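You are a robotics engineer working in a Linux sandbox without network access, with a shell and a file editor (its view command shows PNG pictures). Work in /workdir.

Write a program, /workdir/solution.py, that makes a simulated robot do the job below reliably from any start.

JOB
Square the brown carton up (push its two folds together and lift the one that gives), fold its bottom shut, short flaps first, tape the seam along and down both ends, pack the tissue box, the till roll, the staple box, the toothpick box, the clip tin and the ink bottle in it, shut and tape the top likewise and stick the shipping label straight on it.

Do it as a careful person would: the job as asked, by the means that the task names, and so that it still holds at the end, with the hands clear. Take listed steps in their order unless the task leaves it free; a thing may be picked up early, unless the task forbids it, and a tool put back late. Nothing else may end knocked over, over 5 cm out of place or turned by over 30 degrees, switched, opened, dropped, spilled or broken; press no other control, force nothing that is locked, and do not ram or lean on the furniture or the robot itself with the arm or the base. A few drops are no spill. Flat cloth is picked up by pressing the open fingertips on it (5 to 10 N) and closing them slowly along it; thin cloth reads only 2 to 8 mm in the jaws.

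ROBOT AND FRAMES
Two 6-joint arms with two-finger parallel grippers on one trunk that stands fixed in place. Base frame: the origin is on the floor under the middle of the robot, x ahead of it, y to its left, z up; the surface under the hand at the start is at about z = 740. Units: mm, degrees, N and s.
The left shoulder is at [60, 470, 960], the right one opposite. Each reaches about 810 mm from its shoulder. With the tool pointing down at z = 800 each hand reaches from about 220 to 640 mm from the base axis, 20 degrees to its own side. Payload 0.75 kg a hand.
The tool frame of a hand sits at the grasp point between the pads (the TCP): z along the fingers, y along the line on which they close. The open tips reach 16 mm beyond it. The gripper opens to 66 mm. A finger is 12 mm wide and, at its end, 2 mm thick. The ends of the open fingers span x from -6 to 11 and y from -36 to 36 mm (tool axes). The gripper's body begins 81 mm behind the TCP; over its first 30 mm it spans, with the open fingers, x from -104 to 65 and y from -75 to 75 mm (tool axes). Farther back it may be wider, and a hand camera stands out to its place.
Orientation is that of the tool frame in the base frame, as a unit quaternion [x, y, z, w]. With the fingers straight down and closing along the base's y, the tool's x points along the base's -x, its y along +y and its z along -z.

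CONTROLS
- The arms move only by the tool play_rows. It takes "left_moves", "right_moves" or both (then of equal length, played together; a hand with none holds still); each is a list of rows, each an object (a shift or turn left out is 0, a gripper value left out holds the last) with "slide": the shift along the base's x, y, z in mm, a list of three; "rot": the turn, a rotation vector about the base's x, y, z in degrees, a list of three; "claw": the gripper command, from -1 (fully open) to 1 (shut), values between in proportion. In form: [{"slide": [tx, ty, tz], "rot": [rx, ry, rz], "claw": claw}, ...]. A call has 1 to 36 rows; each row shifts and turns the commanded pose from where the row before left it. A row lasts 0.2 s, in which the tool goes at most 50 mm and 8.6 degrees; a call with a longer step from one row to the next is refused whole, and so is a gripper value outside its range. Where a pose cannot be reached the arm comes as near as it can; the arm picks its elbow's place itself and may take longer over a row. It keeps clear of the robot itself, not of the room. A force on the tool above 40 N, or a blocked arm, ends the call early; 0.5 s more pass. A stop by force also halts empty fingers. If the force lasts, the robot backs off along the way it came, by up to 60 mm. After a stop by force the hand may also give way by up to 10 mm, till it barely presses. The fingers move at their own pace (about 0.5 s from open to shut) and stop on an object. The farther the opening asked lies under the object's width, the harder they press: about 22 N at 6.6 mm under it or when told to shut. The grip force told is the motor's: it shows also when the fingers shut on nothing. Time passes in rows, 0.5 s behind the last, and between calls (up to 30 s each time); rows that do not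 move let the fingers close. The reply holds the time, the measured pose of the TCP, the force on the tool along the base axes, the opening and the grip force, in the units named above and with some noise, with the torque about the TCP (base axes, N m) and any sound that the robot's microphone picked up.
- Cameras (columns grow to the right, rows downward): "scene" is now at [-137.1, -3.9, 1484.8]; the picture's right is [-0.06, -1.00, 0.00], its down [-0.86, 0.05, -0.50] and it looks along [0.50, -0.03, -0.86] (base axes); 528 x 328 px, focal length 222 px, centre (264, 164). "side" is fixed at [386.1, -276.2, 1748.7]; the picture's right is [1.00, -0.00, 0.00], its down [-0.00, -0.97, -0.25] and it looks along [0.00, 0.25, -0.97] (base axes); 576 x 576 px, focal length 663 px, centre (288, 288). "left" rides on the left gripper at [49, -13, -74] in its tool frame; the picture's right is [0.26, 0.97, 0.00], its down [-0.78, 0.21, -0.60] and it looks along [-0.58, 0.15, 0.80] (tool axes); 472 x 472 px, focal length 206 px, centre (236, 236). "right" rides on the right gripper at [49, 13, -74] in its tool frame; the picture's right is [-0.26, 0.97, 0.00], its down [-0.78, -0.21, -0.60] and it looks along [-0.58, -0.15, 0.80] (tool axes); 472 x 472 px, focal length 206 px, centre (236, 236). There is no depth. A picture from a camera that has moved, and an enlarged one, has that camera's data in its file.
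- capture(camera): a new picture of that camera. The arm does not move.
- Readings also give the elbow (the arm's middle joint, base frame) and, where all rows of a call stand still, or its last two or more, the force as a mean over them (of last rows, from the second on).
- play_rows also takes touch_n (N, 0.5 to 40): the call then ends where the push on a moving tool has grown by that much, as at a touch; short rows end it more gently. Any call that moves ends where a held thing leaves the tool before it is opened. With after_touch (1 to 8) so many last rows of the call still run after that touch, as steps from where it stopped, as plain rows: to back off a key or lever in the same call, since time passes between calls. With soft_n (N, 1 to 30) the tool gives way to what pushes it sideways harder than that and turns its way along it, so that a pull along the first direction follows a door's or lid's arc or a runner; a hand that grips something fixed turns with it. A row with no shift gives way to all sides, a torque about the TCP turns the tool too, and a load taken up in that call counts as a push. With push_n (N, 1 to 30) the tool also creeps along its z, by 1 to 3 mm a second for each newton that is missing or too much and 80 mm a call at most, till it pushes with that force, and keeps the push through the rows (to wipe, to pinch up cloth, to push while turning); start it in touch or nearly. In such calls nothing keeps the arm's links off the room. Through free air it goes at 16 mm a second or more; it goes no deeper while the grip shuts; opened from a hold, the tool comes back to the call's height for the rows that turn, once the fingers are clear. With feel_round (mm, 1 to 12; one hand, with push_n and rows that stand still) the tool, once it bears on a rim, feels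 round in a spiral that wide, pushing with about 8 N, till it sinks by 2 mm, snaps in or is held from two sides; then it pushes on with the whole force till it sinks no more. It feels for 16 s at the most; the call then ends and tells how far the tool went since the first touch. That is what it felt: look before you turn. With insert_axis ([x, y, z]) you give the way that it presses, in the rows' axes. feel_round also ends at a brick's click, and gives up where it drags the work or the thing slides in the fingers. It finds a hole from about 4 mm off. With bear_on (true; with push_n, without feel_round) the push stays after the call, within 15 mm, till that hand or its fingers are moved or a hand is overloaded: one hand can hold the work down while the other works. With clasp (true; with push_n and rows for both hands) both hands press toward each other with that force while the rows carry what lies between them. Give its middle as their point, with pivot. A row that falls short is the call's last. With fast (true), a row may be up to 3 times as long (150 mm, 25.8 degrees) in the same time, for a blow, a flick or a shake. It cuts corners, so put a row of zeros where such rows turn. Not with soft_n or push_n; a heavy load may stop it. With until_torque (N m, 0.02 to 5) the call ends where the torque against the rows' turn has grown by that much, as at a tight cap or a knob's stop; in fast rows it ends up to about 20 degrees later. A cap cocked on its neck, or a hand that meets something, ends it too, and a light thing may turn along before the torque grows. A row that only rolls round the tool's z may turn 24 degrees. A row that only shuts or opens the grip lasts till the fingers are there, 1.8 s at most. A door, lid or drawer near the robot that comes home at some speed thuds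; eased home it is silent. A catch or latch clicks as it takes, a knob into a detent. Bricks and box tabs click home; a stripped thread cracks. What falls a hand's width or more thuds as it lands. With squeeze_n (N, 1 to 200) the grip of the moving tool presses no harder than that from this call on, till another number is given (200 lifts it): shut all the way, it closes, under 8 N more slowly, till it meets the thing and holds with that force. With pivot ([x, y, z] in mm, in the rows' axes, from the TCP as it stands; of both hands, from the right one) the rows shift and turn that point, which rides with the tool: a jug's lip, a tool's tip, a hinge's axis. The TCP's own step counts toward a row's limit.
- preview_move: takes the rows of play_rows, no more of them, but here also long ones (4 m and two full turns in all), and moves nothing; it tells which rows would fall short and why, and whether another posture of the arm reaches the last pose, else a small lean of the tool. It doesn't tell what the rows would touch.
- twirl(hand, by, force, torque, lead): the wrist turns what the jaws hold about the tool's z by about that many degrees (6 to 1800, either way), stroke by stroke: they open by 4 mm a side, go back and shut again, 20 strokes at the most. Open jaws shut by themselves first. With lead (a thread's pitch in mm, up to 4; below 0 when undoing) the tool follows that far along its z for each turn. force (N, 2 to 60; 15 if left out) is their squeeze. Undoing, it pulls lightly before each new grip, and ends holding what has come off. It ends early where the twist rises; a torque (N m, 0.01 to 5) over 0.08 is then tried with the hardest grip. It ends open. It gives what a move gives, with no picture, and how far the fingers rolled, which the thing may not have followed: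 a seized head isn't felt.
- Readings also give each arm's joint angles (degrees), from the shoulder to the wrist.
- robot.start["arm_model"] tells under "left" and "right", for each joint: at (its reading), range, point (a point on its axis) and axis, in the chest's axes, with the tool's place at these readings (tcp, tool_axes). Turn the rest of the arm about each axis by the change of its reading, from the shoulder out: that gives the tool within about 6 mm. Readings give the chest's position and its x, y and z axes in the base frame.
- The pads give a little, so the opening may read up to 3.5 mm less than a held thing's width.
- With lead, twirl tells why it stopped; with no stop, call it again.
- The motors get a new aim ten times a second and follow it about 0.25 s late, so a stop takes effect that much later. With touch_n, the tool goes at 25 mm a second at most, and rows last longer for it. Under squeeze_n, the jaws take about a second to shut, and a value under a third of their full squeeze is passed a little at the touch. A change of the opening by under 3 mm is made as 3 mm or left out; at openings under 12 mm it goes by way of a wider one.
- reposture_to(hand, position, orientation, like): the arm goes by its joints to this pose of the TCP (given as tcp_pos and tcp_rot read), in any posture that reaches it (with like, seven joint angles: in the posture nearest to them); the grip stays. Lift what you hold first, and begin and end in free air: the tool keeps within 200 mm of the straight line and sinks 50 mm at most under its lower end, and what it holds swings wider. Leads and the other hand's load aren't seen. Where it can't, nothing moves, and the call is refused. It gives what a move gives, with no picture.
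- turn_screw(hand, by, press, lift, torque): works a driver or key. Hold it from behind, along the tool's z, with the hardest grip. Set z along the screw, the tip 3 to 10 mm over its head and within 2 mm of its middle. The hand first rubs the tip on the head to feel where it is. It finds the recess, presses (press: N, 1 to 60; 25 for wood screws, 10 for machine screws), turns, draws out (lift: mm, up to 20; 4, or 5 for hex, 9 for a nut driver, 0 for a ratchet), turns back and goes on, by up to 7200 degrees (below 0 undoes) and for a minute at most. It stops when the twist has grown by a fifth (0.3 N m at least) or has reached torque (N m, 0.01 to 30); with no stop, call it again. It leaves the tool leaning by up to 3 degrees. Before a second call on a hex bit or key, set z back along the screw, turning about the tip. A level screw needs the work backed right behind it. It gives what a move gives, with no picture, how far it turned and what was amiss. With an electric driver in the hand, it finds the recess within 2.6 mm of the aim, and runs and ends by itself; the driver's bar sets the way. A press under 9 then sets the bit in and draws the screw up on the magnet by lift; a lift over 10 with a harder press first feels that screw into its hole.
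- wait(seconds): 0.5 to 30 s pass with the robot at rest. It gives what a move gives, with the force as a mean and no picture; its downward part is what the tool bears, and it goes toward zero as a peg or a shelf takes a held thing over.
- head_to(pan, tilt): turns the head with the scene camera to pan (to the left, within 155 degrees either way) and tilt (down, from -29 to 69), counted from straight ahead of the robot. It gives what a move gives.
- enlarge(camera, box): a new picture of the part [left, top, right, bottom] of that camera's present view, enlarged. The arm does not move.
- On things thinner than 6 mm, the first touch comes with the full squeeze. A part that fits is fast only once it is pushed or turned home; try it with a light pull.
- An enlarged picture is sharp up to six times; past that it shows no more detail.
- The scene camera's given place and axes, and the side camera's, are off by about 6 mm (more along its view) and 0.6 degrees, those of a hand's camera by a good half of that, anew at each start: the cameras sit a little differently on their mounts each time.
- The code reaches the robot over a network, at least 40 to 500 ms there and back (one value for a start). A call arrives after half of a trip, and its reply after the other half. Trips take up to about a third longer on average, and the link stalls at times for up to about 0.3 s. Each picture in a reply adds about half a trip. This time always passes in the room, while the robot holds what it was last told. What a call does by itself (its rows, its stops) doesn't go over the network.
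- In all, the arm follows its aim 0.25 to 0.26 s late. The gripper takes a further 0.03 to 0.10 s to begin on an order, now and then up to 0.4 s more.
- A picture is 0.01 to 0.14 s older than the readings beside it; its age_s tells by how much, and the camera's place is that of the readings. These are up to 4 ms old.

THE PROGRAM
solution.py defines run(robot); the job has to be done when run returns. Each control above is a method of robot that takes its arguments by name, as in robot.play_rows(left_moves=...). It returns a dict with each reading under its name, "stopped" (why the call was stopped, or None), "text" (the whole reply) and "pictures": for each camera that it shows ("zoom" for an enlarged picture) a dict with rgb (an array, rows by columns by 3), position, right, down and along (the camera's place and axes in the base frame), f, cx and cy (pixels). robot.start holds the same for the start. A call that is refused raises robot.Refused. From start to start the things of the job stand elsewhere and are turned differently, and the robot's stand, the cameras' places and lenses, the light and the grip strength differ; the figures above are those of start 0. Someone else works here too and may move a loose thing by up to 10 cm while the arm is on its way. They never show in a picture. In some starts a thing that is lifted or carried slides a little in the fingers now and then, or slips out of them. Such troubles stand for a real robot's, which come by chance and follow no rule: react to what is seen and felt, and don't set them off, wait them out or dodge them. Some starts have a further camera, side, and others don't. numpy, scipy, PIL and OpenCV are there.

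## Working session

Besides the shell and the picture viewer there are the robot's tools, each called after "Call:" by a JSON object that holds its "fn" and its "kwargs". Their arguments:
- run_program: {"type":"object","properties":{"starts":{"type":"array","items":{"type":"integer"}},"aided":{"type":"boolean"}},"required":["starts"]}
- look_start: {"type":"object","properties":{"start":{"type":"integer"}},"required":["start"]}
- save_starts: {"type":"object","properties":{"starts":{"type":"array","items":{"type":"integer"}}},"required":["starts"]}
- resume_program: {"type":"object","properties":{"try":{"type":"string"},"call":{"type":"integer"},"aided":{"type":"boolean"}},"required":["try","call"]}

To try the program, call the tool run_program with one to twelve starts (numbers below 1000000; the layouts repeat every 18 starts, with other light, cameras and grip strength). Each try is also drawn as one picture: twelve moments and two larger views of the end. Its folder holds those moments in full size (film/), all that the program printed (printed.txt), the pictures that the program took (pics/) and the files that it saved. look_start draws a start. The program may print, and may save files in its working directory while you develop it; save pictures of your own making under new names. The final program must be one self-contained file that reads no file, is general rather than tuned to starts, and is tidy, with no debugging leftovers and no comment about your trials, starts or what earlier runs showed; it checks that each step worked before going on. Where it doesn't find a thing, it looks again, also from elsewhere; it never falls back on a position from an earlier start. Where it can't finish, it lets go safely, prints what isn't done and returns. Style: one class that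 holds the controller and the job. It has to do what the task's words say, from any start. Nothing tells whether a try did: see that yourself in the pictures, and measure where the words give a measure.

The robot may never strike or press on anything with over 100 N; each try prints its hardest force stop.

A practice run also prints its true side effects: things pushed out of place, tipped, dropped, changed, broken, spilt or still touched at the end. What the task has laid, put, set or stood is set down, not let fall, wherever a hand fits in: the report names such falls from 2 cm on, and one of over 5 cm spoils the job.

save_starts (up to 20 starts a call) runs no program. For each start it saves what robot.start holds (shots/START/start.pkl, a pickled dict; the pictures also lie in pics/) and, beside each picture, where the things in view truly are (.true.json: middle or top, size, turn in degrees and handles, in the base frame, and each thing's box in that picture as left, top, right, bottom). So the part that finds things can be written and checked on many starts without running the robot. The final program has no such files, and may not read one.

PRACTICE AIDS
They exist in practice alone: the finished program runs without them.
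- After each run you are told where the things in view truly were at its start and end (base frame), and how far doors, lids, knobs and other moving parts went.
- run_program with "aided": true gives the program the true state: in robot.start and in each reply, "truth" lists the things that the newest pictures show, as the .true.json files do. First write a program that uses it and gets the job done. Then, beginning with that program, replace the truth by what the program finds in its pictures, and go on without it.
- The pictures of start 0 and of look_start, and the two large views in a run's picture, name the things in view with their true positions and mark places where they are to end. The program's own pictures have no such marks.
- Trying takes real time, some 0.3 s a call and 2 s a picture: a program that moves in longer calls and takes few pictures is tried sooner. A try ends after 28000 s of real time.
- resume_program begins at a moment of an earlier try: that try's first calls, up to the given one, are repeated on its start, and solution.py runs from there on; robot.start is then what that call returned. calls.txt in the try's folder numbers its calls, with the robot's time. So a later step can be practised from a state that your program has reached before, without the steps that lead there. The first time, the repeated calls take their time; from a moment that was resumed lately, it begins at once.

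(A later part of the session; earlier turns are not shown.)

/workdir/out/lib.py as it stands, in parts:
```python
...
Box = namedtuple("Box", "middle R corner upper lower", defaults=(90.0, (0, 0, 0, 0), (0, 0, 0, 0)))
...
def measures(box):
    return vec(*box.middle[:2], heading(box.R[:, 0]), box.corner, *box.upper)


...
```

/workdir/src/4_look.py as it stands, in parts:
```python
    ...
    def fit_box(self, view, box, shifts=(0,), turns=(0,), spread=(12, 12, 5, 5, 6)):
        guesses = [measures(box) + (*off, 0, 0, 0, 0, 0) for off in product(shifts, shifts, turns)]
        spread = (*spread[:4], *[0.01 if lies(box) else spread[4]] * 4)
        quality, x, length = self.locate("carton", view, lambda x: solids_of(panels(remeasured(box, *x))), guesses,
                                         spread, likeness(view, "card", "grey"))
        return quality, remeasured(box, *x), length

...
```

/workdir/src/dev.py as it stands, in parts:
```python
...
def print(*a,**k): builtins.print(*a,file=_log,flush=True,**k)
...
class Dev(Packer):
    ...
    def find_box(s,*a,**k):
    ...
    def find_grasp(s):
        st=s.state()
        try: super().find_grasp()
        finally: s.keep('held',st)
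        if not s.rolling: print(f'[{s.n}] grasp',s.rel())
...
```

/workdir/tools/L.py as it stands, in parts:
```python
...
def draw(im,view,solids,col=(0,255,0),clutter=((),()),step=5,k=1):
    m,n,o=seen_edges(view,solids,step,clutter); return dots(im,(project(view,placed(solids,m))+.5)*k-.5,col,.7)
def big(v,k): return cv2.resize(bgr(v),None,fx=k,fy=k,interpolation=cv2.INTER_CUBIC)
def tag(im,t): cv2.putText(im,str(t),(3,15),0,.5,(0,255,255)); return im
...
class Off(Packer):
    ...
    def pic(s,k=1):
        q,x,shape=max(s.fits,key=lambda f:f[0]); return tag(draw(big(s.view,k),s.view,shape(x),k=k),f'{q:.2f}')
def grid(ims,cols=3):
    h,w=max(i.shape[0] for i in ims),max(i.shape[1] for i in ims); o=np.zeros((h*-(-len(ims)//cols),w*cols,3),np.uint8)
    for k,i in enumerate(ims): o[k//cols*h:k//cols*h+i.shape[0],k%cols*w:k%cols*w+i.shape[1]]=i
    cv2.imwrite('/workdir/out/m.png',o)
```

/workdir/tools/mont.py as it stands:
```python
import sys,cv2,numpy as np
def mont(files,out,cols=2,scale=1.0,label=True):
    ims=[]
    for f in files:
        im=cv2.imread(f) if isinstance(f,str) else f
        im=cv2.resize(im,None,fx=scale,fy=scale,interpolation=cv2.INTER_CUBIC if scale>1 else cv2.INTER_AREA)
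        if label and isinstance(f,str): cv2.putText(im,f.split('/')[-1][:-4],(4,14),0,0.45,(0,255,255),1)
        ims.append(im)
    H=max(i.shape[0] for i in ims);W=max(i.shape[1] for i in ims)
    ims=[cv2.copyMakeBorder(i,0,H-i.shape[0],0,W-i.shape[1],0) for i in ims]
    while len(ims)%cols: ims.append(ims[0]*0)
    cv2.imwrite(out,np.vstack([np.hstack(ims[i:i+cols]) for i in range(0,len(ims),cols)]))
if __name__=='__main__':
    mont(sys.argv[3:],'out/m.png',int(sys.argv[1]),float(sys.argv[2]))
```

```bash
cd /workdir && a=$(ls runs/148_start307/pics/*zoom.png | sort -t/ -k4 -n | tail -10 | head -7); b=$(ls runs/148_start309/pics/*zoom.png | sort -t/ -k4 -n | tail -2); python3 tools/mont.py 3 0.9 $a $b; grep -v " at \[.*st \[" runs/148_start309/log.txt | tail -32 | cut -c1-170
```

```text
[139] release | r e=[ 1 -1 -2] r=0 f=[ 0  1 -4] op=3
[144] box U [ 386 -154  -71   86    0    0    0   21] q=0.67 off [ 6 -4  4 -4] err [-2 -4 -1  0  0  0  0  0] dz -1
[151] release | r e=[-1  1 -2] r=0 f=[ 0 -1 -2] op=3
[156] box U [ 372 -151  -70   85    0   22   -1   21] q=0.66 off [-8 -1  5 -5] err [-1 -4 -1  0  0  1  0  0] dz -1
[159] box U [ 373 -150  -70   86   -1   22    0   21] q=0.62 off [ 0  0  0 -4] err [ 0 -3 -1  0 -1  1  1  1] dz -1
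[163] box U [ 372 -144  -70   88   -1  106   -2   94] q=0.67 off [-1  6  0  2] err [-2 -3 -1  0  0  3  0 -1] dz -1
[177] box U [ 371 -151  -77   88   60   88   18   88] q=0.58x6 off [-1 -9 -8  1] err [ 0 -5  0 -1 -2  0  0  0] dz -4
[179] box U [ 361 -154  -83   89   61   85   37   83] q=0.66x6 off [-10  -2  -5   1] err [-1 -3 -1  0 -1 -2  1 -5] dz -1
[181] box U [ 361 -154  -83   89   61   84   66   83] q=0.67x6 off [0 0 0 0] err [-1 -3 -1  0  0 -4  1 -6] dz -1
[181] release | l e=[ 4 -2 -2] r=1 f=[ 7 -4 -3] op=4
[187] release | l e=[ 6 -1 -5] r=1 f=[0 1 1] op=16
[193] box U [ 361 -152  -86   90   44   87   45   87] q=0.71x16 off [ 1  1 -3  1] err [-2 -3  0  0  0  1  0 87] dz -1
CHECKPOINT 193 tape t=361
[212] grip right 21.7 21.2
[215] grasp at [341 239 -70] lean 0 a=-32 pin [-12  -4   0] wag [0 0] q=0.60 TRUE [345 241 -72]
[217] grasp at [343 235 -73] lean 0 a=-38 pin [-12  -4   0] wag [0 0] q=0.63 TRUE [347 236 -74]
[219] grasp at [371 126 -94] lean -1 a=-38 pin [-15  -2   1] wag [-1  1] q=0.67 TRUE [373 124 -95]
[223] grasp at [140  18  78] lean 20 a=-38 pin [-16  -1  -1] wag [0 0] q=0.66 TRUE [140  16  77]
[228] grasp at [-137   13   73] lean 29 a=-38 pin [-17   1  -3] wag [0 0] q=0.71 TRUE [-138   12   71]
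[233] grasp at [-139    5  -45] lean 8 a=-37 pin [-19   1  -3] wag [0 0] q=0.67 TRUE [-139    1  -44]
[315] grasp at [363 -69 -93] lean -1 a=-4 pin [-25   3  -1] wag [-1  0] q=0.68 TRUE [360 -76 -89]
[322] tape gun [ 475 -376   -2    0] q=0.61x2 moved 16 err [-7 -2 -1] z 748 tilt 0
[328] box U [ 363 -151  -87   89   89   89   91   90] q=0.54 off [4 0 0 0] err [-2 -3 -1  0 -1 -1  1  0] dz -1
[342] grip right 21.7 21.3
[345] grasp at [331 242 -66] lean 0 a=-31 pin [-12  -5   2] wag [0 0] q=0.61 TRUE [335 247 -69]
[347] grasp at [331 243 -68] lean 0 a=-36 pin [-12  -3   2] wag [0 0] q=0.62 TRUE [334 246 -69]
[349] grasp at [368 135 -92] lean -0 a=-37 pin [-15  -1   1] wag [0 0] q=0.66 TRUE [370 135 -92]
[350] box U [ 359 -151  -87   89   87   91   89   89] q=0.53x2 off [-4  1  1  0] err [-4 -3  0 -1 -3  1 -2 -1] dz -1
[354] grasp at [138  18  78] lean 20 a=-36 pin [-17  -1   0] wag [0 0] q=0.67 TRUE [137  15  78]
[358] grasp at [-141   13   75] lean 29 a=-37 pin [-17   2  -3] wag [0 0] q=0.72 TRUE [-143    9   74]
[363] grasp at [-139   -3  -44] lean 7 a=-37 pin [-17  -1  -3] wag [0 1] q=0.66 TRUE [-140   -8  -45]
CRASH RuntimeError('the tape gun is not in the hand') [('tape', 1879), ('put_gun_back', 1770), ('hang_gun', 1740), ('find_grasp', 2403), ('find_grasp', 1727)]
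```

View /workdir/out/m.png

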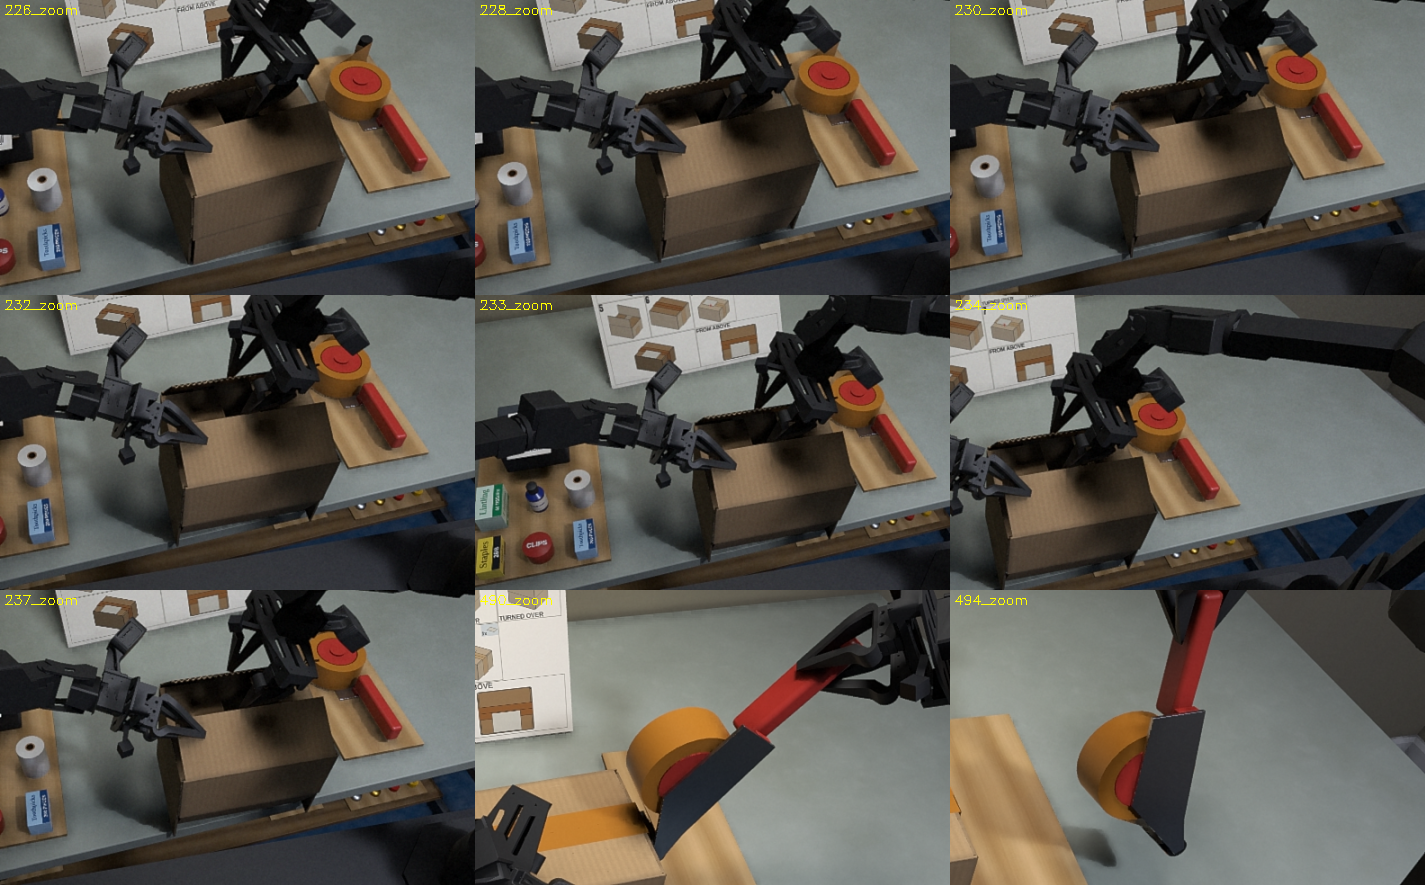

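```bash
cd /workdir && grep -n "^\[\(29[0-9]\|3[0-3][0-9]\)\]" runs/148_start309/log.txt | cut -c1-170 | tail -12; ls runs/148_start309/ | grep "v_03[1-3]\|v_044\|d_\|ck_" | tr '\n' ' '; cat tools/L.py; sed -n '316,336p' runs/148_start309/calls.txt | tr '\n' ';'
```

```text
63:[295] 120.5 0 -12 80 -2.475 0 at [119   1 -18] lean 80 a=-33 pin [-22   2  -3] wag [-2  5] q=0.63 TRUE [119   1 -18] st [-1 -3 -3] 
64:[297] 120.5 0 -12 80 -4.5 0 at [120   0 -12] lean 81 a=-33 pin [-22   1  -2] wag [-2  5] q=0.63 TRUE [120   0 -12] st [-1 -3 -1] rip
65:[299] 120.5 0 -22 80 -4.5 0 at [119  -2 -18] lean 81 a=-33 pin [-22   0  -2] wag [-2  5] q=0.63 TRUE [120  -2 -20] st [-1 -2 -3] rip
66:[301] 120.5 0 -32 80 -4.5 0 at [119  -1 -30] lean 82 a=-33 pin [-22   1  -2] wag [-2  5] q=0.65 TRUE [119  -1 -30] st [-1 -2 -4] 
67:[303] 120.5 0 -41 80 -4.5 0 at [119  -1 -41] lean 81 a=-33 pin [-22   1  -1] wag [-2  5] q=0.64 TRUE [119  -1 -42] st [-1 -1 -5] rip
68:[305] 120.5 0 -41 65 -3 0 at [120   4 -40] lean 67 a=-33 pin [-22   0  -2] wag [-2  6] q=0.65 TRUE [119   3 -40] st [-1 -3 -6] 
69:[307] 120.5 0 -41 52 -3 0 at [113   0 -35] lean 56 a=-35 pin [-22   3  -3] wag [0 5] q=0.61 TRUE [114   1 -37] st [-1 -7 -7] 
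70:[309] 120.5 0 -41 45 -3 0 at [122   8 -48] lean 44 a=-34 pin [-22   2  -3] wag [3 9] q=0.65 TRUE [120   4 -46] st [ -1 -10  -8] 
71:[311] 120.5 0 -41 38 -3 0 at [123   0 -45] lean 38 a=-35 pin [-23   2  -2] wag [ 4 11] q=0.68 TRUE [121  -3 -43] st [ -1 -10  -9] snap
72:[315] grasp at [363 -69 -93] lean -1 a=-4 pin [-25   3  -1] wag [-1  0] q=0.68 TRUE [360 -76 -89]
73:[322] tape gun [ 475 -376   -2    0] q=0.61x2 moved 16 err [-7 -2 -1] z 748 tilt 0
74:[328] box U [ 363 -151  -87   89   89   89   91   90] q=0.54 off [4 0 0 0] err [-2 -3 -1  0 -1 -1  1  0] dz -1
ck_132.pkl ck_193.pkl ck_66.pkl v_0311_held.pkl v_0315_held.pkl v_0322_seek.pkl v_0323_box.pkl v_0326_box.pkl v_0328_box.pkl v_0335_seek.pkl v_0338_seek.pkl v_0441_held.pkl v_0445_held.pkl import glob,pickle,json,sys,os,time
sys.path.insert(0,'/workdir/tools')
from mont import mont
_src=''.join(open(f).read() for f in sorted(glob.glob('/workdir/src/[0-9]*.py')))
open('/workdir/out/lib.py','w').write(_src)
exec(compile(_src,'/workdir/out/lib.py','exec'))
np.set_printoptions(precision=1,suppress=True,linewidth=200)
A=vec
def bgr(v): return np.ascontiguousarray(np.clip(v.rgb if hasattr(v,'rgb') else v,0,255).astype(np.uint8)[:,:,::-1])
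def dots(im,uv,col=(0,255,0),r=1):
    for q in np.reshape(uv,(-1,2)):
        if abs(q).max()<5000: cv2.circle(im,(int(round(q[0]*8)),int(round(q[1]*8))),int(r*8),col,-1,cv2.LINE_AA,3)
    return im
def V(t): return View(t[0].astype(np.float32),*t[1:])
def load(f): return pickle.load(open(f,'rb'))
def draw(im,view,solids,col=(0,255,0),clutter=((),()),step=5,k=1):
    m,n,o=seen_edges(view,solids,step,clutter); return dots(im,(project(view,placed(solids,m))+.5)*k-.5,col,.7)
def big(v,k): return cv2.resize(bgr(v),None,fx=k,fy=k,interpolation=cv2.INTER_CUBIC)
def tag(im,t): cv2.putText(im,str(t),(3,15),0,.5,(0,255,255)); return im
import zlib
class Off(Packer):
    def __init__(s,f):
        d=load(f); s.d=d; s.__dict__.update(pickle.loads(zlib.decompress(d['state']))); s.view=V(d['view']); s.args=d['args']
        if 'box' in s.__dict__: s.box=Box(*s.box)
        s.fits=[]; s.forms={k:Good(*v) for k,v in s.__dict__.get('forms',GOODS).items()}
    def zoom(s,*a): return s.view
    def see(s,*a): return s.view
    def views(s,*a): yield s.view
    def locate(s,name,view,shape,*a,**k):
        r=super().locate(name,view,shape,*a,**k); s.fits.append((r[0],r[1],shape)); return r
    def pic(s,k=1):
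        q,x,shape=max(s.fits,key=lambda f:f[0]); return tag(draw(big(s.view,k),s.view,shape(x),k=k),f'{q:.2f}')
def grid(ims,cols=3):
    h,w=max(i.shape[0] for i in ims),max(i.shape[1] for i in ims); o=np.zeros((h*-(-len(ims)//cols),w*cols,3),np.uint8)
    for k,i in enumerate(ims): o[k//cols*h:k//cols*h+i.shape[0],k%cols*w:k%cols*w+i.shape[1]]=i
    cv2.imwrite('/workdir/out/m.png',o)
316 540.6 s play_rows;317 548.3 s play_rows;318 550.7 s play_rows;319 552.4 s play_rows;320 558.2 s play_rows;321 560.6 s play_rows;322 560.9 s enlarge;323 562.1 s enlarge;324 568.9 s play_rows;325 569.9 s play_rows;326 570.2 s enlarge;327 573.7 s play_rows;328 574.0 s enlarge;329 583.3 s play_rows;330 584.2 s play_rows;331 585.2 s play_rows;332 586.8 s play_rows;333 588.0 s play_rows;334 589.4 s play_rows;335 589.7 s enlarge;336 594.5 s play_rows;
```

```bash
cd /workdir && grep -n "^def fit" -B62 -A62 src/2_sight.py | cut -d- -f2- | cut -c1-130
```

```text
    seen = sample(view.rgb, project(view, points)).reshape(-1, 3)
    seen = np.vstack([seen[seen.max(1) > 40], colour])
    return colour / np.median(seen / seen.mean(1, keepdims=True), 0)


def warmth(rgb):
    """About 0.18 on card and wood, about 0 on grey."""
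    return (rgb[..., 0] - rgb[..., 2]) / (rgb.sum(-1) + 25)


def seen_edges(view, solids, step, clutter=((), ())):
    """The marks on the edges that a view shows, their outward normals in the picture, and which are on the outline.

    The clutter is the solids and the balls that may hide them."""
    marks = edge_marks(solids, step)
    at, depth = project(view, placed(solids, marks)), (placed(solids, marks) - view.p) @ view.R[:, 2]
    along = project(view, placed(solids, marks, 0.01)) - at + 1e-9
    normal = along[:, ::-1] * (-1, 1) / np.linalg.norm(along, axis=1, keepdims=True)
    (a, face_a), (b, face_b) = (first_hit(solids, view.p, rays(view, at + k * normal)) for k in (0.01, -0.01))
    normal[a < b] *= -1
    keep = shown(view, at) & (np.minimum(a, b) > depth - 1.5)
    keep &= (np.abs(a - b) > 2.5) | ((face_a * face_b).sum(1) < 0.8)
    keep &= first_hit(clutter[0], view.p, rays(view, at))[0] > depth - 6
    if len(clutter[1]):
        far = (clutter[1][:, :3] - view.p) @ view.R[:, 2]
        behind = cdist(at, project(view, clutter[1][:, :3])) < view.f * (clutter[1][:, 3] + 4) / far
        keep &= ~(behind & (far < depth[:, None]) & (far > 25)).any(1)
    return marks[keep], normal[keep], np.maximum(a, b)[keep] > 1e8


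# Colours: the hue and how far it may be off, and the least and most saturation and brightness.
COLOURS = {"card": (26, 10, 0.22, 0.64, 0.15, 9), "grey": (0, 360, -1, 0.07, 0.35, 1.3),
           "white": (0, 360, -1, 0.16, 1.2, 9), "red": (0, 14, 0.5, 2, 0.2, 9), "yellow": (47, 10, 0.45, 2, 0.2, 9),
           "green": (155, 35, 0.1, 2, 0.3, 9), "blue": (212, 10, 0.18, 2, 0.4, 9), "ink": (232, 10, 0.45, 2, 0.2, 9)}


def likeness(view, colour, *ground):
    """How much each pixel has of a colour, from 0 to 1, less what it has of the colours of the ground."""
    h, s, v = cv2.split(cv2.cvtColor(view.rgb, cv2.COLOR_RGB2HSV))
    v = v / max(30, np.percentile(v[::4, ::4], 65))

    def share(hue, off, pale, deep, dark, bright):
        within = [(off - np.abs(wrap(h - hue))) / 6, (s - pale) / 0.08, (deep - s) / 0.08,
                  (v - dark) / 0.2, (bright - v) / 0.2]
        return np.clip(np.min(within, 0) + 0.5, 0, 1)

    return np.float32(share(*COLOURS[colour]) - sum(share(*COLOURS[other]) for other in ground))


def edge_profiles(view, at, normal, run, tint):
    """How sharp an edge runs across each normal at each distance, from 0 to 1; less where the tint is not inside it."""
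    sideways = normal[:, ::-1] * (-1, 1)
    lines = at[:, None] + run[:, None] * normal[:, None]
    strips = np.array([sample(view.rgb, lines + k * sideways[:, None]) for k in (-1.5, 0, 1.5)])
    across = np.linalg.norm(gaussian_filter1d(strips.mean(0), 1.2, axis=1, order=1), axis=2) * 2
    along = np.linalg.norm(strips[0] - strips[2], axis=2) / 3
    sharp = np.maximum(0, across - along) / (gaussian_filter1d(strips[1].mean(2), 6, axis=1) + 30)
    peaks = (across == maximum_filter1d(across, 3, axis=1)) * shown(view, lines) * sharp / (sharp + 0.03)
    inside = 1 if tint is None else sample(tint, lines - 2.5 * normal[:, None])
    return peaks * (0.8 + 0.2 * inside) + np.minimum(inside, 0) * (0.2 + 0.5 * peaks)


206:def fit(view, shape, guess, spread, tint=None, clutter=((), ())):
    """The numbers near a guess that lay a shape's edges on the picture's, how well (0 to 1), and over what length."""
    x, spread, dice = np.array(guess, float), np.array(spread, float), np.random.default_rng(0)
    step = max(4, np.ptp(np.hstack(shape(x)), axis=(0, 1)).max() / 22)
    for scale, width in ((1, 4), (0.35, 2.2), (0.12, 1.5)):
        marks, normal, outer = seen_edges(view, shape(x), step, clutter)
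        if len(marks) < 20:
            return 0.0, x, 0.0
        at, weight = project(view, placed(shape(x), marks)), (1 + outer) / ((1 + outer).sum() + 12)
        slopes = np.array([((project(view, placed(shape(x + d), marks)) - at) * normal).sum(1) * 100
                           for d in np.diag(spread / 100)])
        reach = int(np.clip(2.5 * scale * np.linalg.norm(slopes, axis=0).max(), 6, 60))
        run, tent = np.arange(-reach, reach + 0.1, 0.5), -(np.arange(-8, 9) / 2 / width) ** 2
        profiles = grey_dilation(edge_profiles(view, at, normal, run, tint), structure=tent[None])
        mean, scatter = np.zeros(len(x)), np.eye(len(x)) * scale ** 2
        for count in (1500, 500, 300, 200, 200, 200):
            tries = dice.multivariate_normal(mean, scatter, count)
            cells = np.clip(2 * (tries @ slopes + reach) + 0.5, 0, 4 * reach).astype(int)
            scores = profiles[np.arange(len(at)), cells] @ weight
            best = tries[np.argsort(0.003 * ((tries + (x - guess) / spread) ** 2).sum(1) - scores)[:24]]
            mean, scatter = best[:8].mean(0), np.cov(best.T) + scatter / 8
        x = x + mean * spread
    return float(scores.max()), x, (scores.max() - CHANCE) * (1 + outer).sum() * step


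def spots(view, tint, z):
    """The places on a level at which a view shows much of a tint, the likeliest first."""
    grid = level_grid((450, -100), 660, z, 4)
    amount = cv2.GaussianBlur(sample(np.maximum(tint, 0), project(view, grid)), (0, 0), 3)
    peaks = (amount == cv2.dilate(amount, np.ones((9, 9)))) & (amount > 0.12)
    return grid[peaks][np.argsort(-amount[peaks])]


def card_edges(view, at, normal, reach):
    """Where card gives way to grey along each normal, and whether it does."""
    run = np.arange(-reach - 3, reach + 3.1, 0.5)
    strip = sample(view.rgb, at[:, None] + run[:, None] * normal[:, None])
    warm = warmth(strip)
    fall = -gaussian_filter1d(warm, 1.5, axis=1, order=1)
    i, j = np.arange(len(at)), fall[:, 6:-6].argmax(1) + 6
    found = (warm[i, j - 6] - warm[i, j + 6] > 0.08) & (strip[i, j + 6].mean(1) > 0.3 * strip[i, j - 6].mean(1))
    a, b, c = fall[i, j - 1], fall[i, j], fall[i, j + 1]
    return at + normal * (run[j] + 0.5 * np.clip((a - c) / (2 * (a - 2 * b + c) - 1e-9), -1, 1))[:, None], found


def register(view, place):
    """The view moved till it sees the flat carton at a place, and that pose's covariance; or None."""
    def outline(view, step):
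        marks, normal, outer = seen_edges(view, solids, step)
        outer &= first_hit(solids, view.p, rays(view, project(view, placed(solids, marks)) + 8 * normal))[0] > 1e8
        return placed(solids, marks[outer]), normal[outer]

    solids = solids_of(flat_carton(*place))
    points, normal = outline(view, 16)
    if len(points) < 30:
        return None
    at = project(view, points)
    probes = rays(view, np.array([at - 7 * normal, at + 7 * normal]))
    turns = np.stack(np.meshgrid(*[np.arange(-12, 13, 2.0)] * 3), -1).reshape(-1, 3)
    turned = np.einsum("snj,tji->tsni", probes, Rotation.from_rotvec(np.radians(turns)).as_matrix())
    card = np.clip((warmth(view.rgb) - 0.09) / 0.05, -1, 1) * (view.rgb.mean(2) > 40)
    votes = sample(card, project(view, view.p + turned)).mean(2)
    by = np.r_[0, 0, 0, turns[np.argmax(votes[:, 0] - votes[:, 1])]]
```

```bash
cd /workdir && cat > /tmp/a.py <<'E'
exec(open('/workdir/tools/L.py').read())
ims=[]
o=Off('runs/148_start309/v_0323_box.pkl'); print(measures(o.box),o.args)
o.find_box(*[Box(*a) for a in o.args]); print(measures(o.box)); 
for q,x,sh in o.fits: print('%.2f'%q,x); ims.append(tag(draw(big(o.view,1),o.view,sh(x)),'%.2f'%q))
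for b in (Box(*o.args[0])._replace(upper=(90,)*4),Box(*o.args[0])): print(o.fit_box(o.view,b,(-8,8))[::2])
o=Off('runs/148_start309/v_0445_held.pkl')
try: o.find_grasp()
except Exception as e: print(e)
for q,x,sh in o.fits: print('%.2f'%q,x)
ims.append(draw(big(o.view,1),o.view,o.fits[0][2](np.zeros(6)),(0,0,255))); ims.append(o.pic())
grid(ims,2)
E
python3 /tmp/a.py
```

```text
[ 361.1 -152.1  -86.7   89.7   90.    90.    90.    90. ] ((array([ 361.1, -152.1,  870.5]), array([[ 0.1,  1. ,  0. ],
       [-1. ,  0.1,  0. ],
       [ 0. ,  0. ,  1. ]]), np.float64(89.73478595118011), (50, 90, 50, 90), (0, 0, 0, 0)),)
[ 358.7 -150.8  -87.6   89.7   49.5   87.9   44.5   86.2]
0.61 [ 359.  -151.2  -87.7   89.8   89.3   90.    90.    87.4]
0.61 [ 358.7 -150.8  -87.6   89.7   49.5   87.9   44.5   86.2]
(0.6076266696013571, np.float64(1734.5259978125725))
(0.61241687805319, np.float64(1775.2663508949456))
0.12 [ 1.7  5.1  2.2 -1.2  5.3  5.1]
0.47 [  4.5   7.   -0.2   6.7 -18.7   9.4]
```

View /workdir/out/m.png

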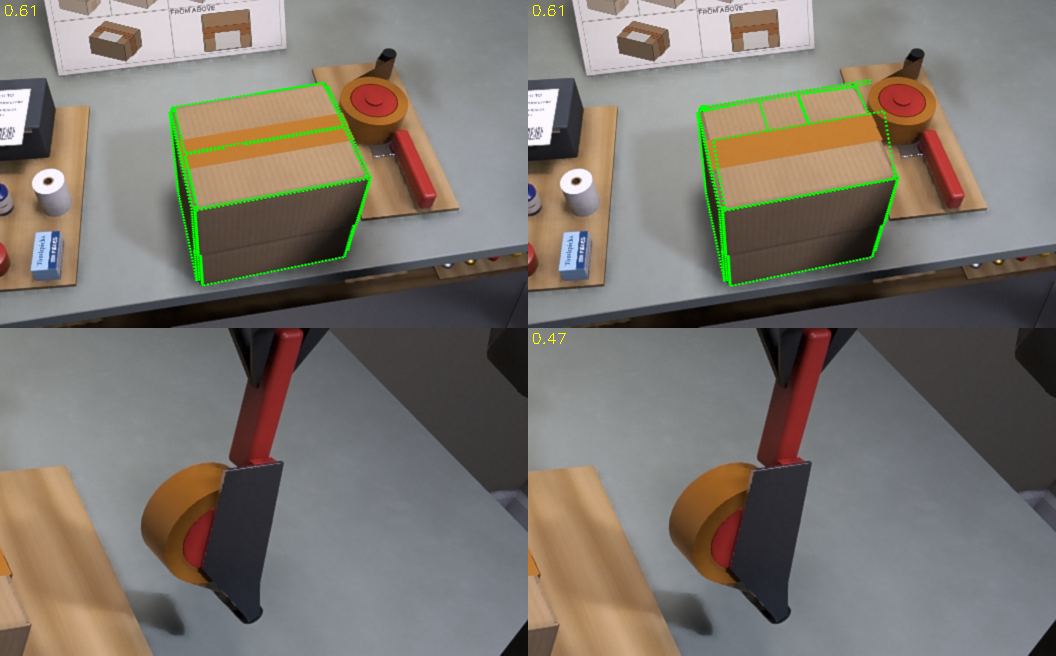

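```bash
cd /workdir && grep -n "^def holding_gun" -A8 src/2_shapes.py; grep -n "^def tip_at" -A4 src/*.py; grep -n "_PLACE" src/2_shapes.py; grep -n "^def pinching" -B12 -A8 src/2_shapes.py; cat > peek.py <<'E'
def run(robot):
    s = robot.start
    print({k: s[k] for k in s if k.endswith(("force", "pos", "opening"))})
    for c in ("left", "right", "side"):
        try: robot.capture(camera=c)
        except Exception as e: print(e)
    robot.head_to(pan=120,tilt=-20)
E
cp peek.py solution.py
```

```text
157:def holding_gun(p, R, angle, back=0.0, high=0.0):
158-    """The tool pose that holds the gun at p, R by its handle, with the fingers at an angle to it."""
159-    return tip_at(p + R @ (GRIP + (-back, 0, 7 + high)), R @ axes(vec(cos(angle), 0, -sin(angle)), Y), (0, 0, 3))
160-
161-
162-# The label: how deep it is pinched, the fingertips' way off the feeder, and their way along and over the carton's top.
163-PINCH = 16
164-PEELING = ((0, 0, 35), (0, -20, 60), (0, -35, 100))
165-LAYING = ((-29, 80), (-29, 56), (-35, 40), (-39, 25), (-40, 14))
src/1_math.py:95:def tip_at(p, R, point=(0, 0, TIP)):
src/1_math.py-96-    """The tool pose that has a point of the tool at p."""
src/1_math.py-97-    return p - R @ point, R
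src/1_math.py-98-
src/1_math.py-99-
9:FOLDING_PLACE, TAPING_PLACE, PACKING_PLACE = (380, -200, -75, 20), (370, -205, -84, 18), (420, -400, -95, 35)
51-
52-
53-def flat_carton(*place):
54-    return panels(lying(*place))
55-
56-
57-def on_flap(box, k, along, out, fold=None):
58-    """A point in an upper flap at some fold, and the flap's axes: along the hinge, inward, outward."""
59-    F, middle, _ = panels(box if fold is None else folded(box, k, fold))[3 * k + 1]
60-    return middle + F @ (along, 0, out - FLAP / 2), F
61-
62-
63:def pinching(box, k, along, out, slant, flip, fold=None):
64-    """The tool pose that has an upper flap between the fingertips; the tool slants along the hinge."""
65-    p, F = on_flap(box, k, along, out, fold)
66-    return tip_at(p, F @ leaning(X, slant, flip * Y))
67-
68-
69-def standing(x, y, yaw, size, foot=TABLE):
70-    return Rz(yaw), vec(x, y, foot + size[2] / 2), vec(*size) / 2
71-
```

Call:
{"fn": "resume_program", "kwargs": {"try": "148_start307", "call": 192}}

```text
start 307: the program ran to its end; ended at 313 s after 4 calls; force stops 0; side effects: tc carton back bottom is still touched; tc carton front bottom is still touched; picture: runs/149_start307/film.png
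truly, at the start (base frame, mm): tissue box middle [415.0, 258.0, 768.0], turned 2.0 degrees; brown carton inside top [443.0, -63.0, 823.0], turned -111.0 degrees; till roll middle [421.0, 102.0, 776.0], turned -88.0 degrees; staple box middle [319.0, 254.0, 761.0], turned 2.0 degrees; toothpick box middle [325.0, 98.0, 763.0], turned 2.0 degrees; clip tin middle [322.0, 176.0, 762.0], turned -88.0 degrees; ink bottle middle [418.0, 180.0, 779.0], turned -88.0 degrees; shipping label middle [533.0, 184.0, 823.0], turned -88.0 degrees; brown carton back bottom flap middle [341.0, -195.0, 751.0], turned to 0.0 degrees (shut 90.0, open 0.0); brown carton front bottom flap middle [400.0, -46.0, 742.0], turned to 0.0 degrees (shut 90.0, open 0.0); brown carton left bottom flap middle [413.0, -24.0, 748.0], turned to 0.0 degrees (shut 90.0, open 0.0); brown carton back wall middle [426.0, -228.0, 751.0], turned to 178.0 degrees (shut 90.0, open 0.0); brown carton left wall middle [494.0, -56.0, 748.0], turned to 2.0 degrees (shut 90.0, open 0.0); goods board middle [453.0, 181.0, 744.0], turned -88.0 degrees; label feeder middle [559.0, 185.0, 785.0], turned -88.0 degrees; brown carton back top flap middle [511.0, -262.0, 751.0], turned to 0.0 degrees (shut 90.0, open 0.0)
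truly, at the end (base frame, mm): brown carton middle [266.0, -211.0, 870.0], turned -85.0 degrees; tissue box middle [415.0, 258.0, 768.0], turned 2.0 degrees; brown carton inside top [347.0, -203.0, 916.0], turned -85.0 degrees; till roll middle [421.0, 102.0, 776.0], turned -88.0 degrees; staple box middle [319.0, 254.0, 761.0], turned 2.0 degrees; toothpick box middle [325.0, 98.0, 763.0], turned 2.0 degrees; clip tin middle [322.0, 176.0, 762.0], turned -88.0 degrees; ink bottle middle [418.0, 180.0, 779.0], turned -88.0 degrees; shipping label middle [533.0, 184.0, 823.0], turned -88.0 degrees; brown carton back bottom flap middle [406.0, -201.0, 956.0], turned to 34.2 degrees (shut 90.0, open 0.0); brown carton left bottom flap middle [340.0, -139.0, 919.0], turned to 88.7 degrees (shut 90.0, open 0.0); brown carton front bottom flap middle [301.0, -207.0, 941.0], turned to 61.7 degrees (shut 90.0, open 0.0); brown carton left wall middle [337.0, -98.0, 871.0], turned to 88.6 degrees (shut 90.0, open 0.0); brown carton right bottom flap middle [354.0, -271.0, 920.0], turned to 87.4 degrees (shut 90.0, open 0.0); brown carton back wall middle [429.0, -199.0, 871.0], turned to 91.4 degrees (shut 90.0, open 0.0); brown carton left top flap middle [338.0, -97.0, 784.0], turned to -1.3 degrees (shut 90.0, open 0.0)
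truly, parts that move: brown carton back bottom flap turns from 90 (shut) to 0 (open) degrees: 0 at the start, -6.8 to 34.2 on the way, 34.2 at the end; brown carton front bottom flap turns from 90 (shut) to 0 (open) degrees: 0 at the start, -1.5 to 61.7 on the way, 61.7 at the end; brown carton left bottom flap turns from 90 (shut) to 0 (open) degrees: 0 at the start, -0.9 to 95 on the way, 88.7 at the end; brown carton back wall turns from 90 (shut) to 0 (open) degrees: 178 at the start, 45 to 178 on the way, 91.4 at the end; brown carton left wall turns from 90 (shut) to 0 (open) degrees: 2 at the start, 2 to 135 on the way, 88.6 at the end; brown carton back top flap turns from 90 (shut) to 0 (open) degrees: 0 at the start, -0.5 to 2.6 on the way, -0.5 at the end; brown carton left top flap turns from 90 (shut) to 0 (open) degrees: 0 at the start, -1.4 to 0 on the way, -1.3 at the end; brown carton front top flap turns from 90 (shut) to 0 (open) degrees: 0 at the start, -0.8 to 10 on the way, 10 at the end
{'left_tcp_pos': [310.6, -126.5, 950.5], 'left_wrist_force': [-8.5, 0.6, 3.7], 'left_opening': 4.0, 'left_gripper_force': 15.0, 'right_tcp_pos': [367.7, -193.4, 975.6], 'right_wrist_force': [17.8, 2.1, 14.7], 'right_opening': 65.7, 'right_gripper_force': 0.1}
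```

```bash
cd /workdir && python3 tools/mont.py 3 1.2 $(ls runs/149_start307/pics/*{left,right,side}.png 2>/dev/null | sort -t/ -k4 -n | tail -3)
```

```text
(no output)
```

View /workdir/out/m.png

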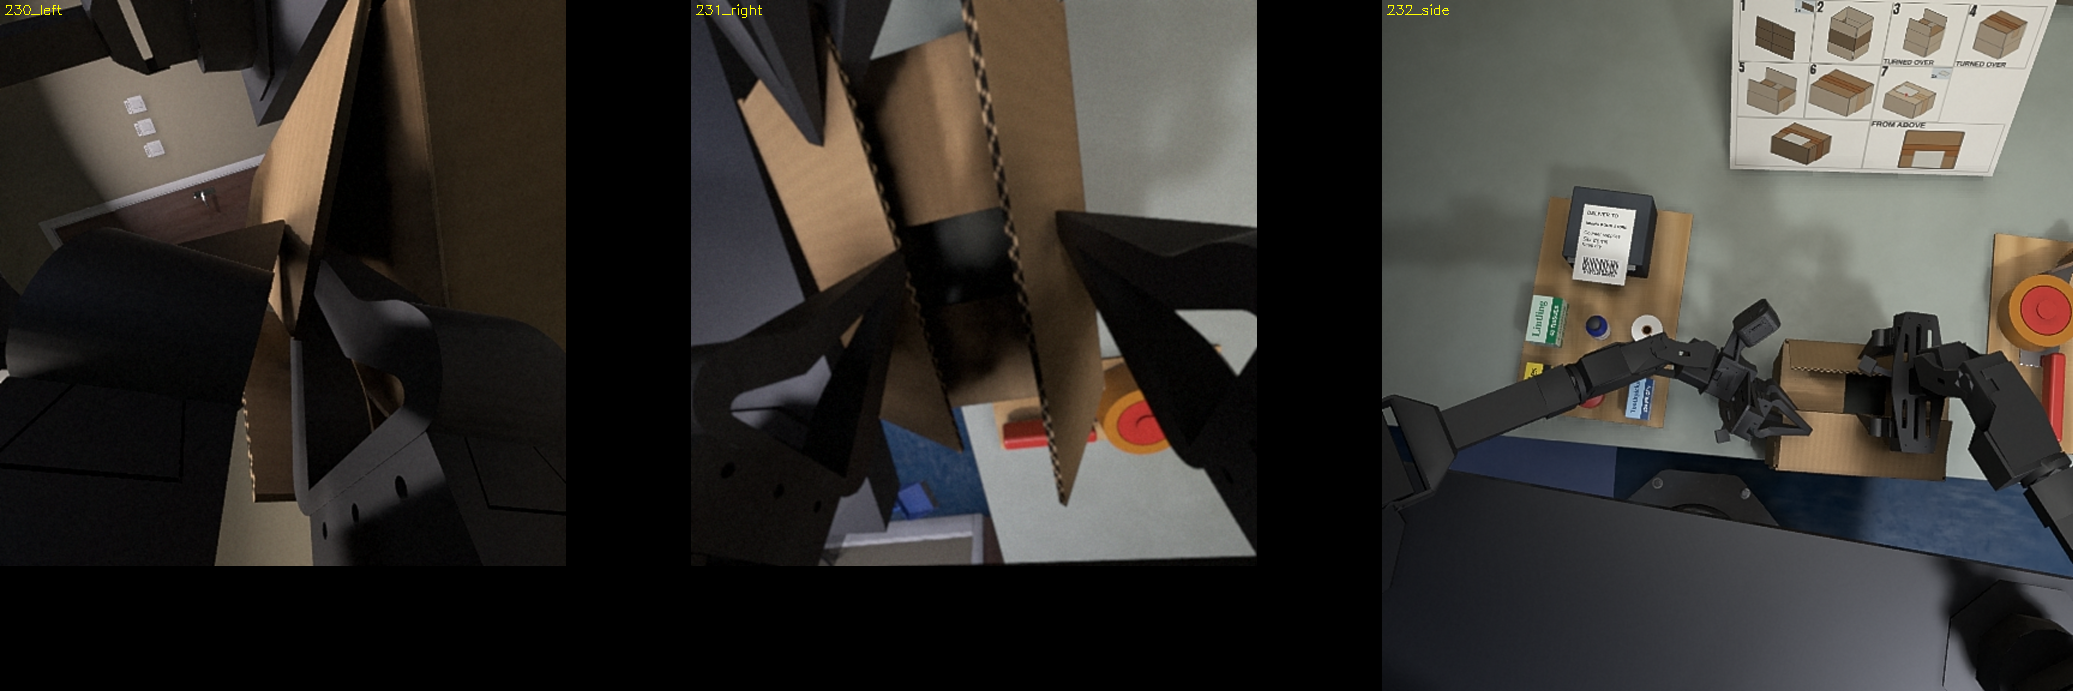

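```bash
cd /workdir && cat > peek.py <<'E'
def run(robot):
    s = robot.start
    print({k: s[k] for k in s if k.endswith(("force", "pos", "angles", "elbow"))})
    for c in ("left", "right", "side", "scene"):
        try: robot.capture(camera=c)
        except Exception as e: print(e)
    robot.head_to(pan=120,tilt=-20)
E
cp peek.py solution.py; sed -n '86,96p' runs/148_start304/calls.txt | tr '\n' ';'; echo; sed -n '76,101p' runs/148_start306/calls.txt | tr '\n' ';'; echo; sed -n '/^def at_folds/,/^$/p' src/2_shapes.py; grep -n "^PRISING" -B2 -A6 src/2_shapes.py; head -12 runs/148_start306/log.txt | cut -c1-150
```

```text
86 124.9 s enlarge;87 128.7 s play_rows;88 132.4 s play_rows;89 132.5 s enlarge;90 134.2 s play_rows;91 135.0 s play_rows;92 135.7 s play_rows;93 136.5 s play_rows;94 137.7 s play_rows;95 138.6 s play_rows;96 139.3 s play_rows;
76 128.2 s play_rows;77 129.5 s play_rows;78 129.6 s enlarge;79 135.1 s play_rows;80 137.1 s play_rows;81 137.3 s enlarge;82 139.1 s play_rows;83 140.0 s play_rows;84 140.8 s play_rows;85 141.7 s play_rows;86 143.1 s play_rows;87 144.0 s play_rows;88 144.8 s play_rows;89 145.7 s play_rows;90 146.5 s play_rows;91 147.4 s play_rows;92 149.4 s play_rows;93 150.4 s play_rows;94 151.5 s play_rows;95 153.3 s play_rows;96 155.4 s play_rows;97 157.4 s play_rows;98 159.2 s play_rows;99 161.1 s play_rows;100 161.2 s enlarge;101 165.4 s play_rows;
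def at_folds(place, corner, lift, left_tilt, right_tilt, off=0.0):
    """The tool poses that have the fingertips at the two folds of the lying carton."""
    u, v, _ = Rz(place[2]).T
    foot = vec(*place[:2], TABLE + BOARD) + u * LONG - v * 20
    left = foot - u * (2 * LONG * cos(lift) + off) + Z * 2 * LONG * sin(lift)
    right = foot + u * (2 * SHORT * cos(corner - lift) + off) + Z * 2 * SHORT * sin(corner - lift)
    return {"left": tip_at(left, leaning(u, left_tilt, v), TOE),
            "right": tip_at(right, leaning(-u, right_tilt, -v), TOE)}

178-
179-# Squaring up: the corner's angle, how far the front wall is lifted, the hands' tilts, and their push.
180:PRISING = ((2, 0, 26, 33, 15), (7, 0, 26, 33, 15), (16, 0, 26, 32, 13), (28, 0, 26, 30, 7), (42, 0, 26, 28, 4))
181-SQUARING = ((55, 0, 26, 26, 3), (60, 5, 27, 25, 2), (70, 12, 30, 25, 2), (80, 20, 35, 25, 2), (90, 26, 42, 25, 2),
182-            (100, 30, 48, 25, 2), (110, 34, 52, 26, 2), (120, 42, 54, 30, 2), (130, 53, 56, 40, 2),
183-            (135, 57, 58, 45, 2))
184-EASING = ((130, 53, 56, 40, 1), (120, 42, 54, 30, 1), (110, 32, 52, 25, 0.7), (100, 20, 48, 25, 0.7),
185-          (92, 8, 44, 25, 0.5), (85, 3, 42, 25, 0))
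186-# Standing it up: how far it is rolled, and the part of its way that it has gone.
views 21 flat [ 416.6  -75.9 -102.2]
CHECKPOINT 68 square_up t=102
   [92] STOP stopped in row 4 (right hand): the force on the tool passed its limit at 44 N (the readings are from after the
[92] RESYNC left [ 0.5  0.8  0.2  0.9 -1.3 -1.1]
[92] RESYNC right [ 3.9  0.1 -0.8  2.6 -0.2 -0.5]
[100] box L [ 370 -187  -98    2    0    0    0    0] q=0.68x2 off [-11 -21   7   0] err [-4  1  0  0  0  0  0  0] dz 0
prise 0.5 False ground 2.0 dent 1
[103] box L [ 362 -191  -95    2    0    0    0    0] q=0.68x4 off [-20 -31  10   0] err [-3  1  0  0  0  0  0  0] dz 0
[134] box L [ 387 -139 -103   41    0    0    0    0] q=0.66x2 off [12 27  0 39] err [-1  0  0  0  0  0  0  0] dz -2
prise 2 True ground 2.2 dent 8
[144] th=135 span=150 | l e=[-3  0 -9] r=1 f=[-1 -3  5] op=24 | r e=[0 2 5] r=1 f=[-3  0 -2] op=24
[155] box L [ 381 -176 -102   77    0    0    0    0] q=0.67x4 off [ 5  3  1 -1] err [-2  1  0  0  0  0  0  0] dz -0
```

Call:
{"fn": "resume_program", "kwargs": {"try": "148_start304", "call": 93}}

```text
start 304: the program ran to its end; ended at 140 s after 5 calls; force stops 0; side effects: tc label feed is still touched; picture: runs/150_start304/film.png
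truly, at the start (base frame, mm): tissue box middle [549.0, 166.0, 768.0], turned -105.0 degrees; brown carton inside top [495.0, -169.0, 823.0], turned -109.0 degrees; till roll middle [398.0, 206.0, 776.0], turned 165.0 degrees; staple box middle [574.0, 259.0, 761.0], turned -105.0 degrees; toothpick box middle [423.0, 300.0, 763.0], turned -105.0 degrees; clip tin middle [499.0, 279.0, 762.0], turned 165.0 degrees; ink bottle middle [473.0, 186.0, 779.0], turned 165.0 degrees; shipping label middle [443.0, 75.0, 823.0], turned 165.0 degrees; label feeder middle [437.0, 50.0, 785.0], turned 165.0 degrees; goods board middle [464.0, 152.0, 744.0], turned 165.0 degrees; brown carton left bottom flap middle [463.0, -131.0, 748.0], turned to 0.0 degrees (shut 90.0, open 0.0); brown carton front bottom flap middle [451.0, -154.0, 742.0], turned to 0.0 degrees (shut 90.0, open 0.0); brown carton back bottom flap middle [400.0, -306.0, 751.0], turned to 0.0 degrees (shut 90.0, open 0.0); brown carton left wall middle [545.0, -159.0, 748.0], turned to 2.0 degrees (shut 90.0, open 0.0); brown carton back wall middle [487.0, -335.0, 751.0], turned to 178.0 degrees (shut 90.0, open 0.0); brown carton left top flap middle [628.0, -187.0, 748.0], turned to 0.0 degrees (shut 90.0, open 0.0)
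truly, at the end (base frame, mm): brown carton middle [369.0, -203.0, 742.0], turned -94.0 degrees; tissue box middle [549.0, 165.0, 768.0], turned -105.0 degrees; brown carton inside top [325.0, -201.0, 824.0], turned -94.0 degrees; till roll middle [398.0, 205.0, 776.0], turned 165.0 degrees; staple box middle [574.0, 258.0, 761.0], turned -105.0 degrees; toothpick box middle [423.0, 299.0, 763.0], turned -105.0 degrees; clip tin middle [498.0, 279.0, 762.0], turned 165.0 degrees; ink bottle middle [473.0, 185.0, 779.0], turned 165.0 degrees; shipping label middle [443.0, 73.0, 823.0], turned 166.0 degrees; brown carton right wall middle [357.0, -388.0, 744.0], turned to 2.0 degrees (shut 90.0, open 0.0); brown carton left wall middle [371.0, -178.0, 749.0], turned to 2.0 degrees (shut 90.0, open 0.0); brown carton right bottom flap middle [270.0, -383.0, 744.0], turned to -0.0 degrees (shut 90.0, open 0.0); brown carton back wall middle [359.0, -363.0, 751.0], turned to 178.0 degrees (shut 90.0, open 0.0); label feeder middle [436.0, 48.0, 785.0], turned 166.0 degrees; brown carton left bottom flap middle [284.0, -173.0, 748.0], turned to 1.6 degrees (shut 90.0, open 0.0); brown carton left top flap middle [458.0, -184.0, 749.0], turned to 0.0 degrees (shut 90.0, open 0.0)
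truly, parts that move: brown carton left bottom flap turns from 90 (shut) to 0 (open) degrees: 0 at the start, 0 to 2.3 on the way, 1.6 at the end; brown carton front bottom flap turns from 90 (shut) to 0 (open) degrees: 0 at the start, -2.1 to 0 on the way, -1.4 at the end; brown carton back bottom flap turns from 90 (shut) to 0 (open) degrees: 0 at the start, 0 to 0 on the way, 0 at the end; brown carton left wall turns from 90 (shut) to 0 (open) degrees: 2 at the start, 2 to 2 on the way, 2 at the end; brown carton back wall turns from 90 (shut) to 0 (open) degrees: 178 at the start, 178 to 178 on the way, 178 at the end; brown carton left top flap turns from 90 (shut) to 0 (open) degrees: 0 at the start, 0 to 0 on the way, 0 at the end; brown carton back top flap turns from 90 (shut) to 0 (open) degrees: 0 at the start, 0 to 0 on the way, 0 at the end; brown carton front top flap turns from 90 (shut) to 0 (open) degrees: 0 at the start, 0 to 0.2 on the way, 0.2 at the end
{'left_tcp_pos': [369.1, -82.7, 784.5], 'left_wrist_force': [0.1, 13.6, 32.9], 'left_gripper_force': 0.0, 'left_joint angles': [57.0, 53.7, 0.0, 61.6, 18.5, 40.8, -47.7], 'left_elbow': [211.0, 238.0, 1089.0], 'right_tcp_pos': [338.8, -486.5, 780.1], 'right_wrist_force': [5.8, -3.2, -5.9], 'right_gripper_force': 0.1, 'right_joint angles': [-25.7, 21.9, 0.0, 132.7, 45.3, 48.2, -148.3], 'right_elbow': [210.9, -542.1, 1215.9]}
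```

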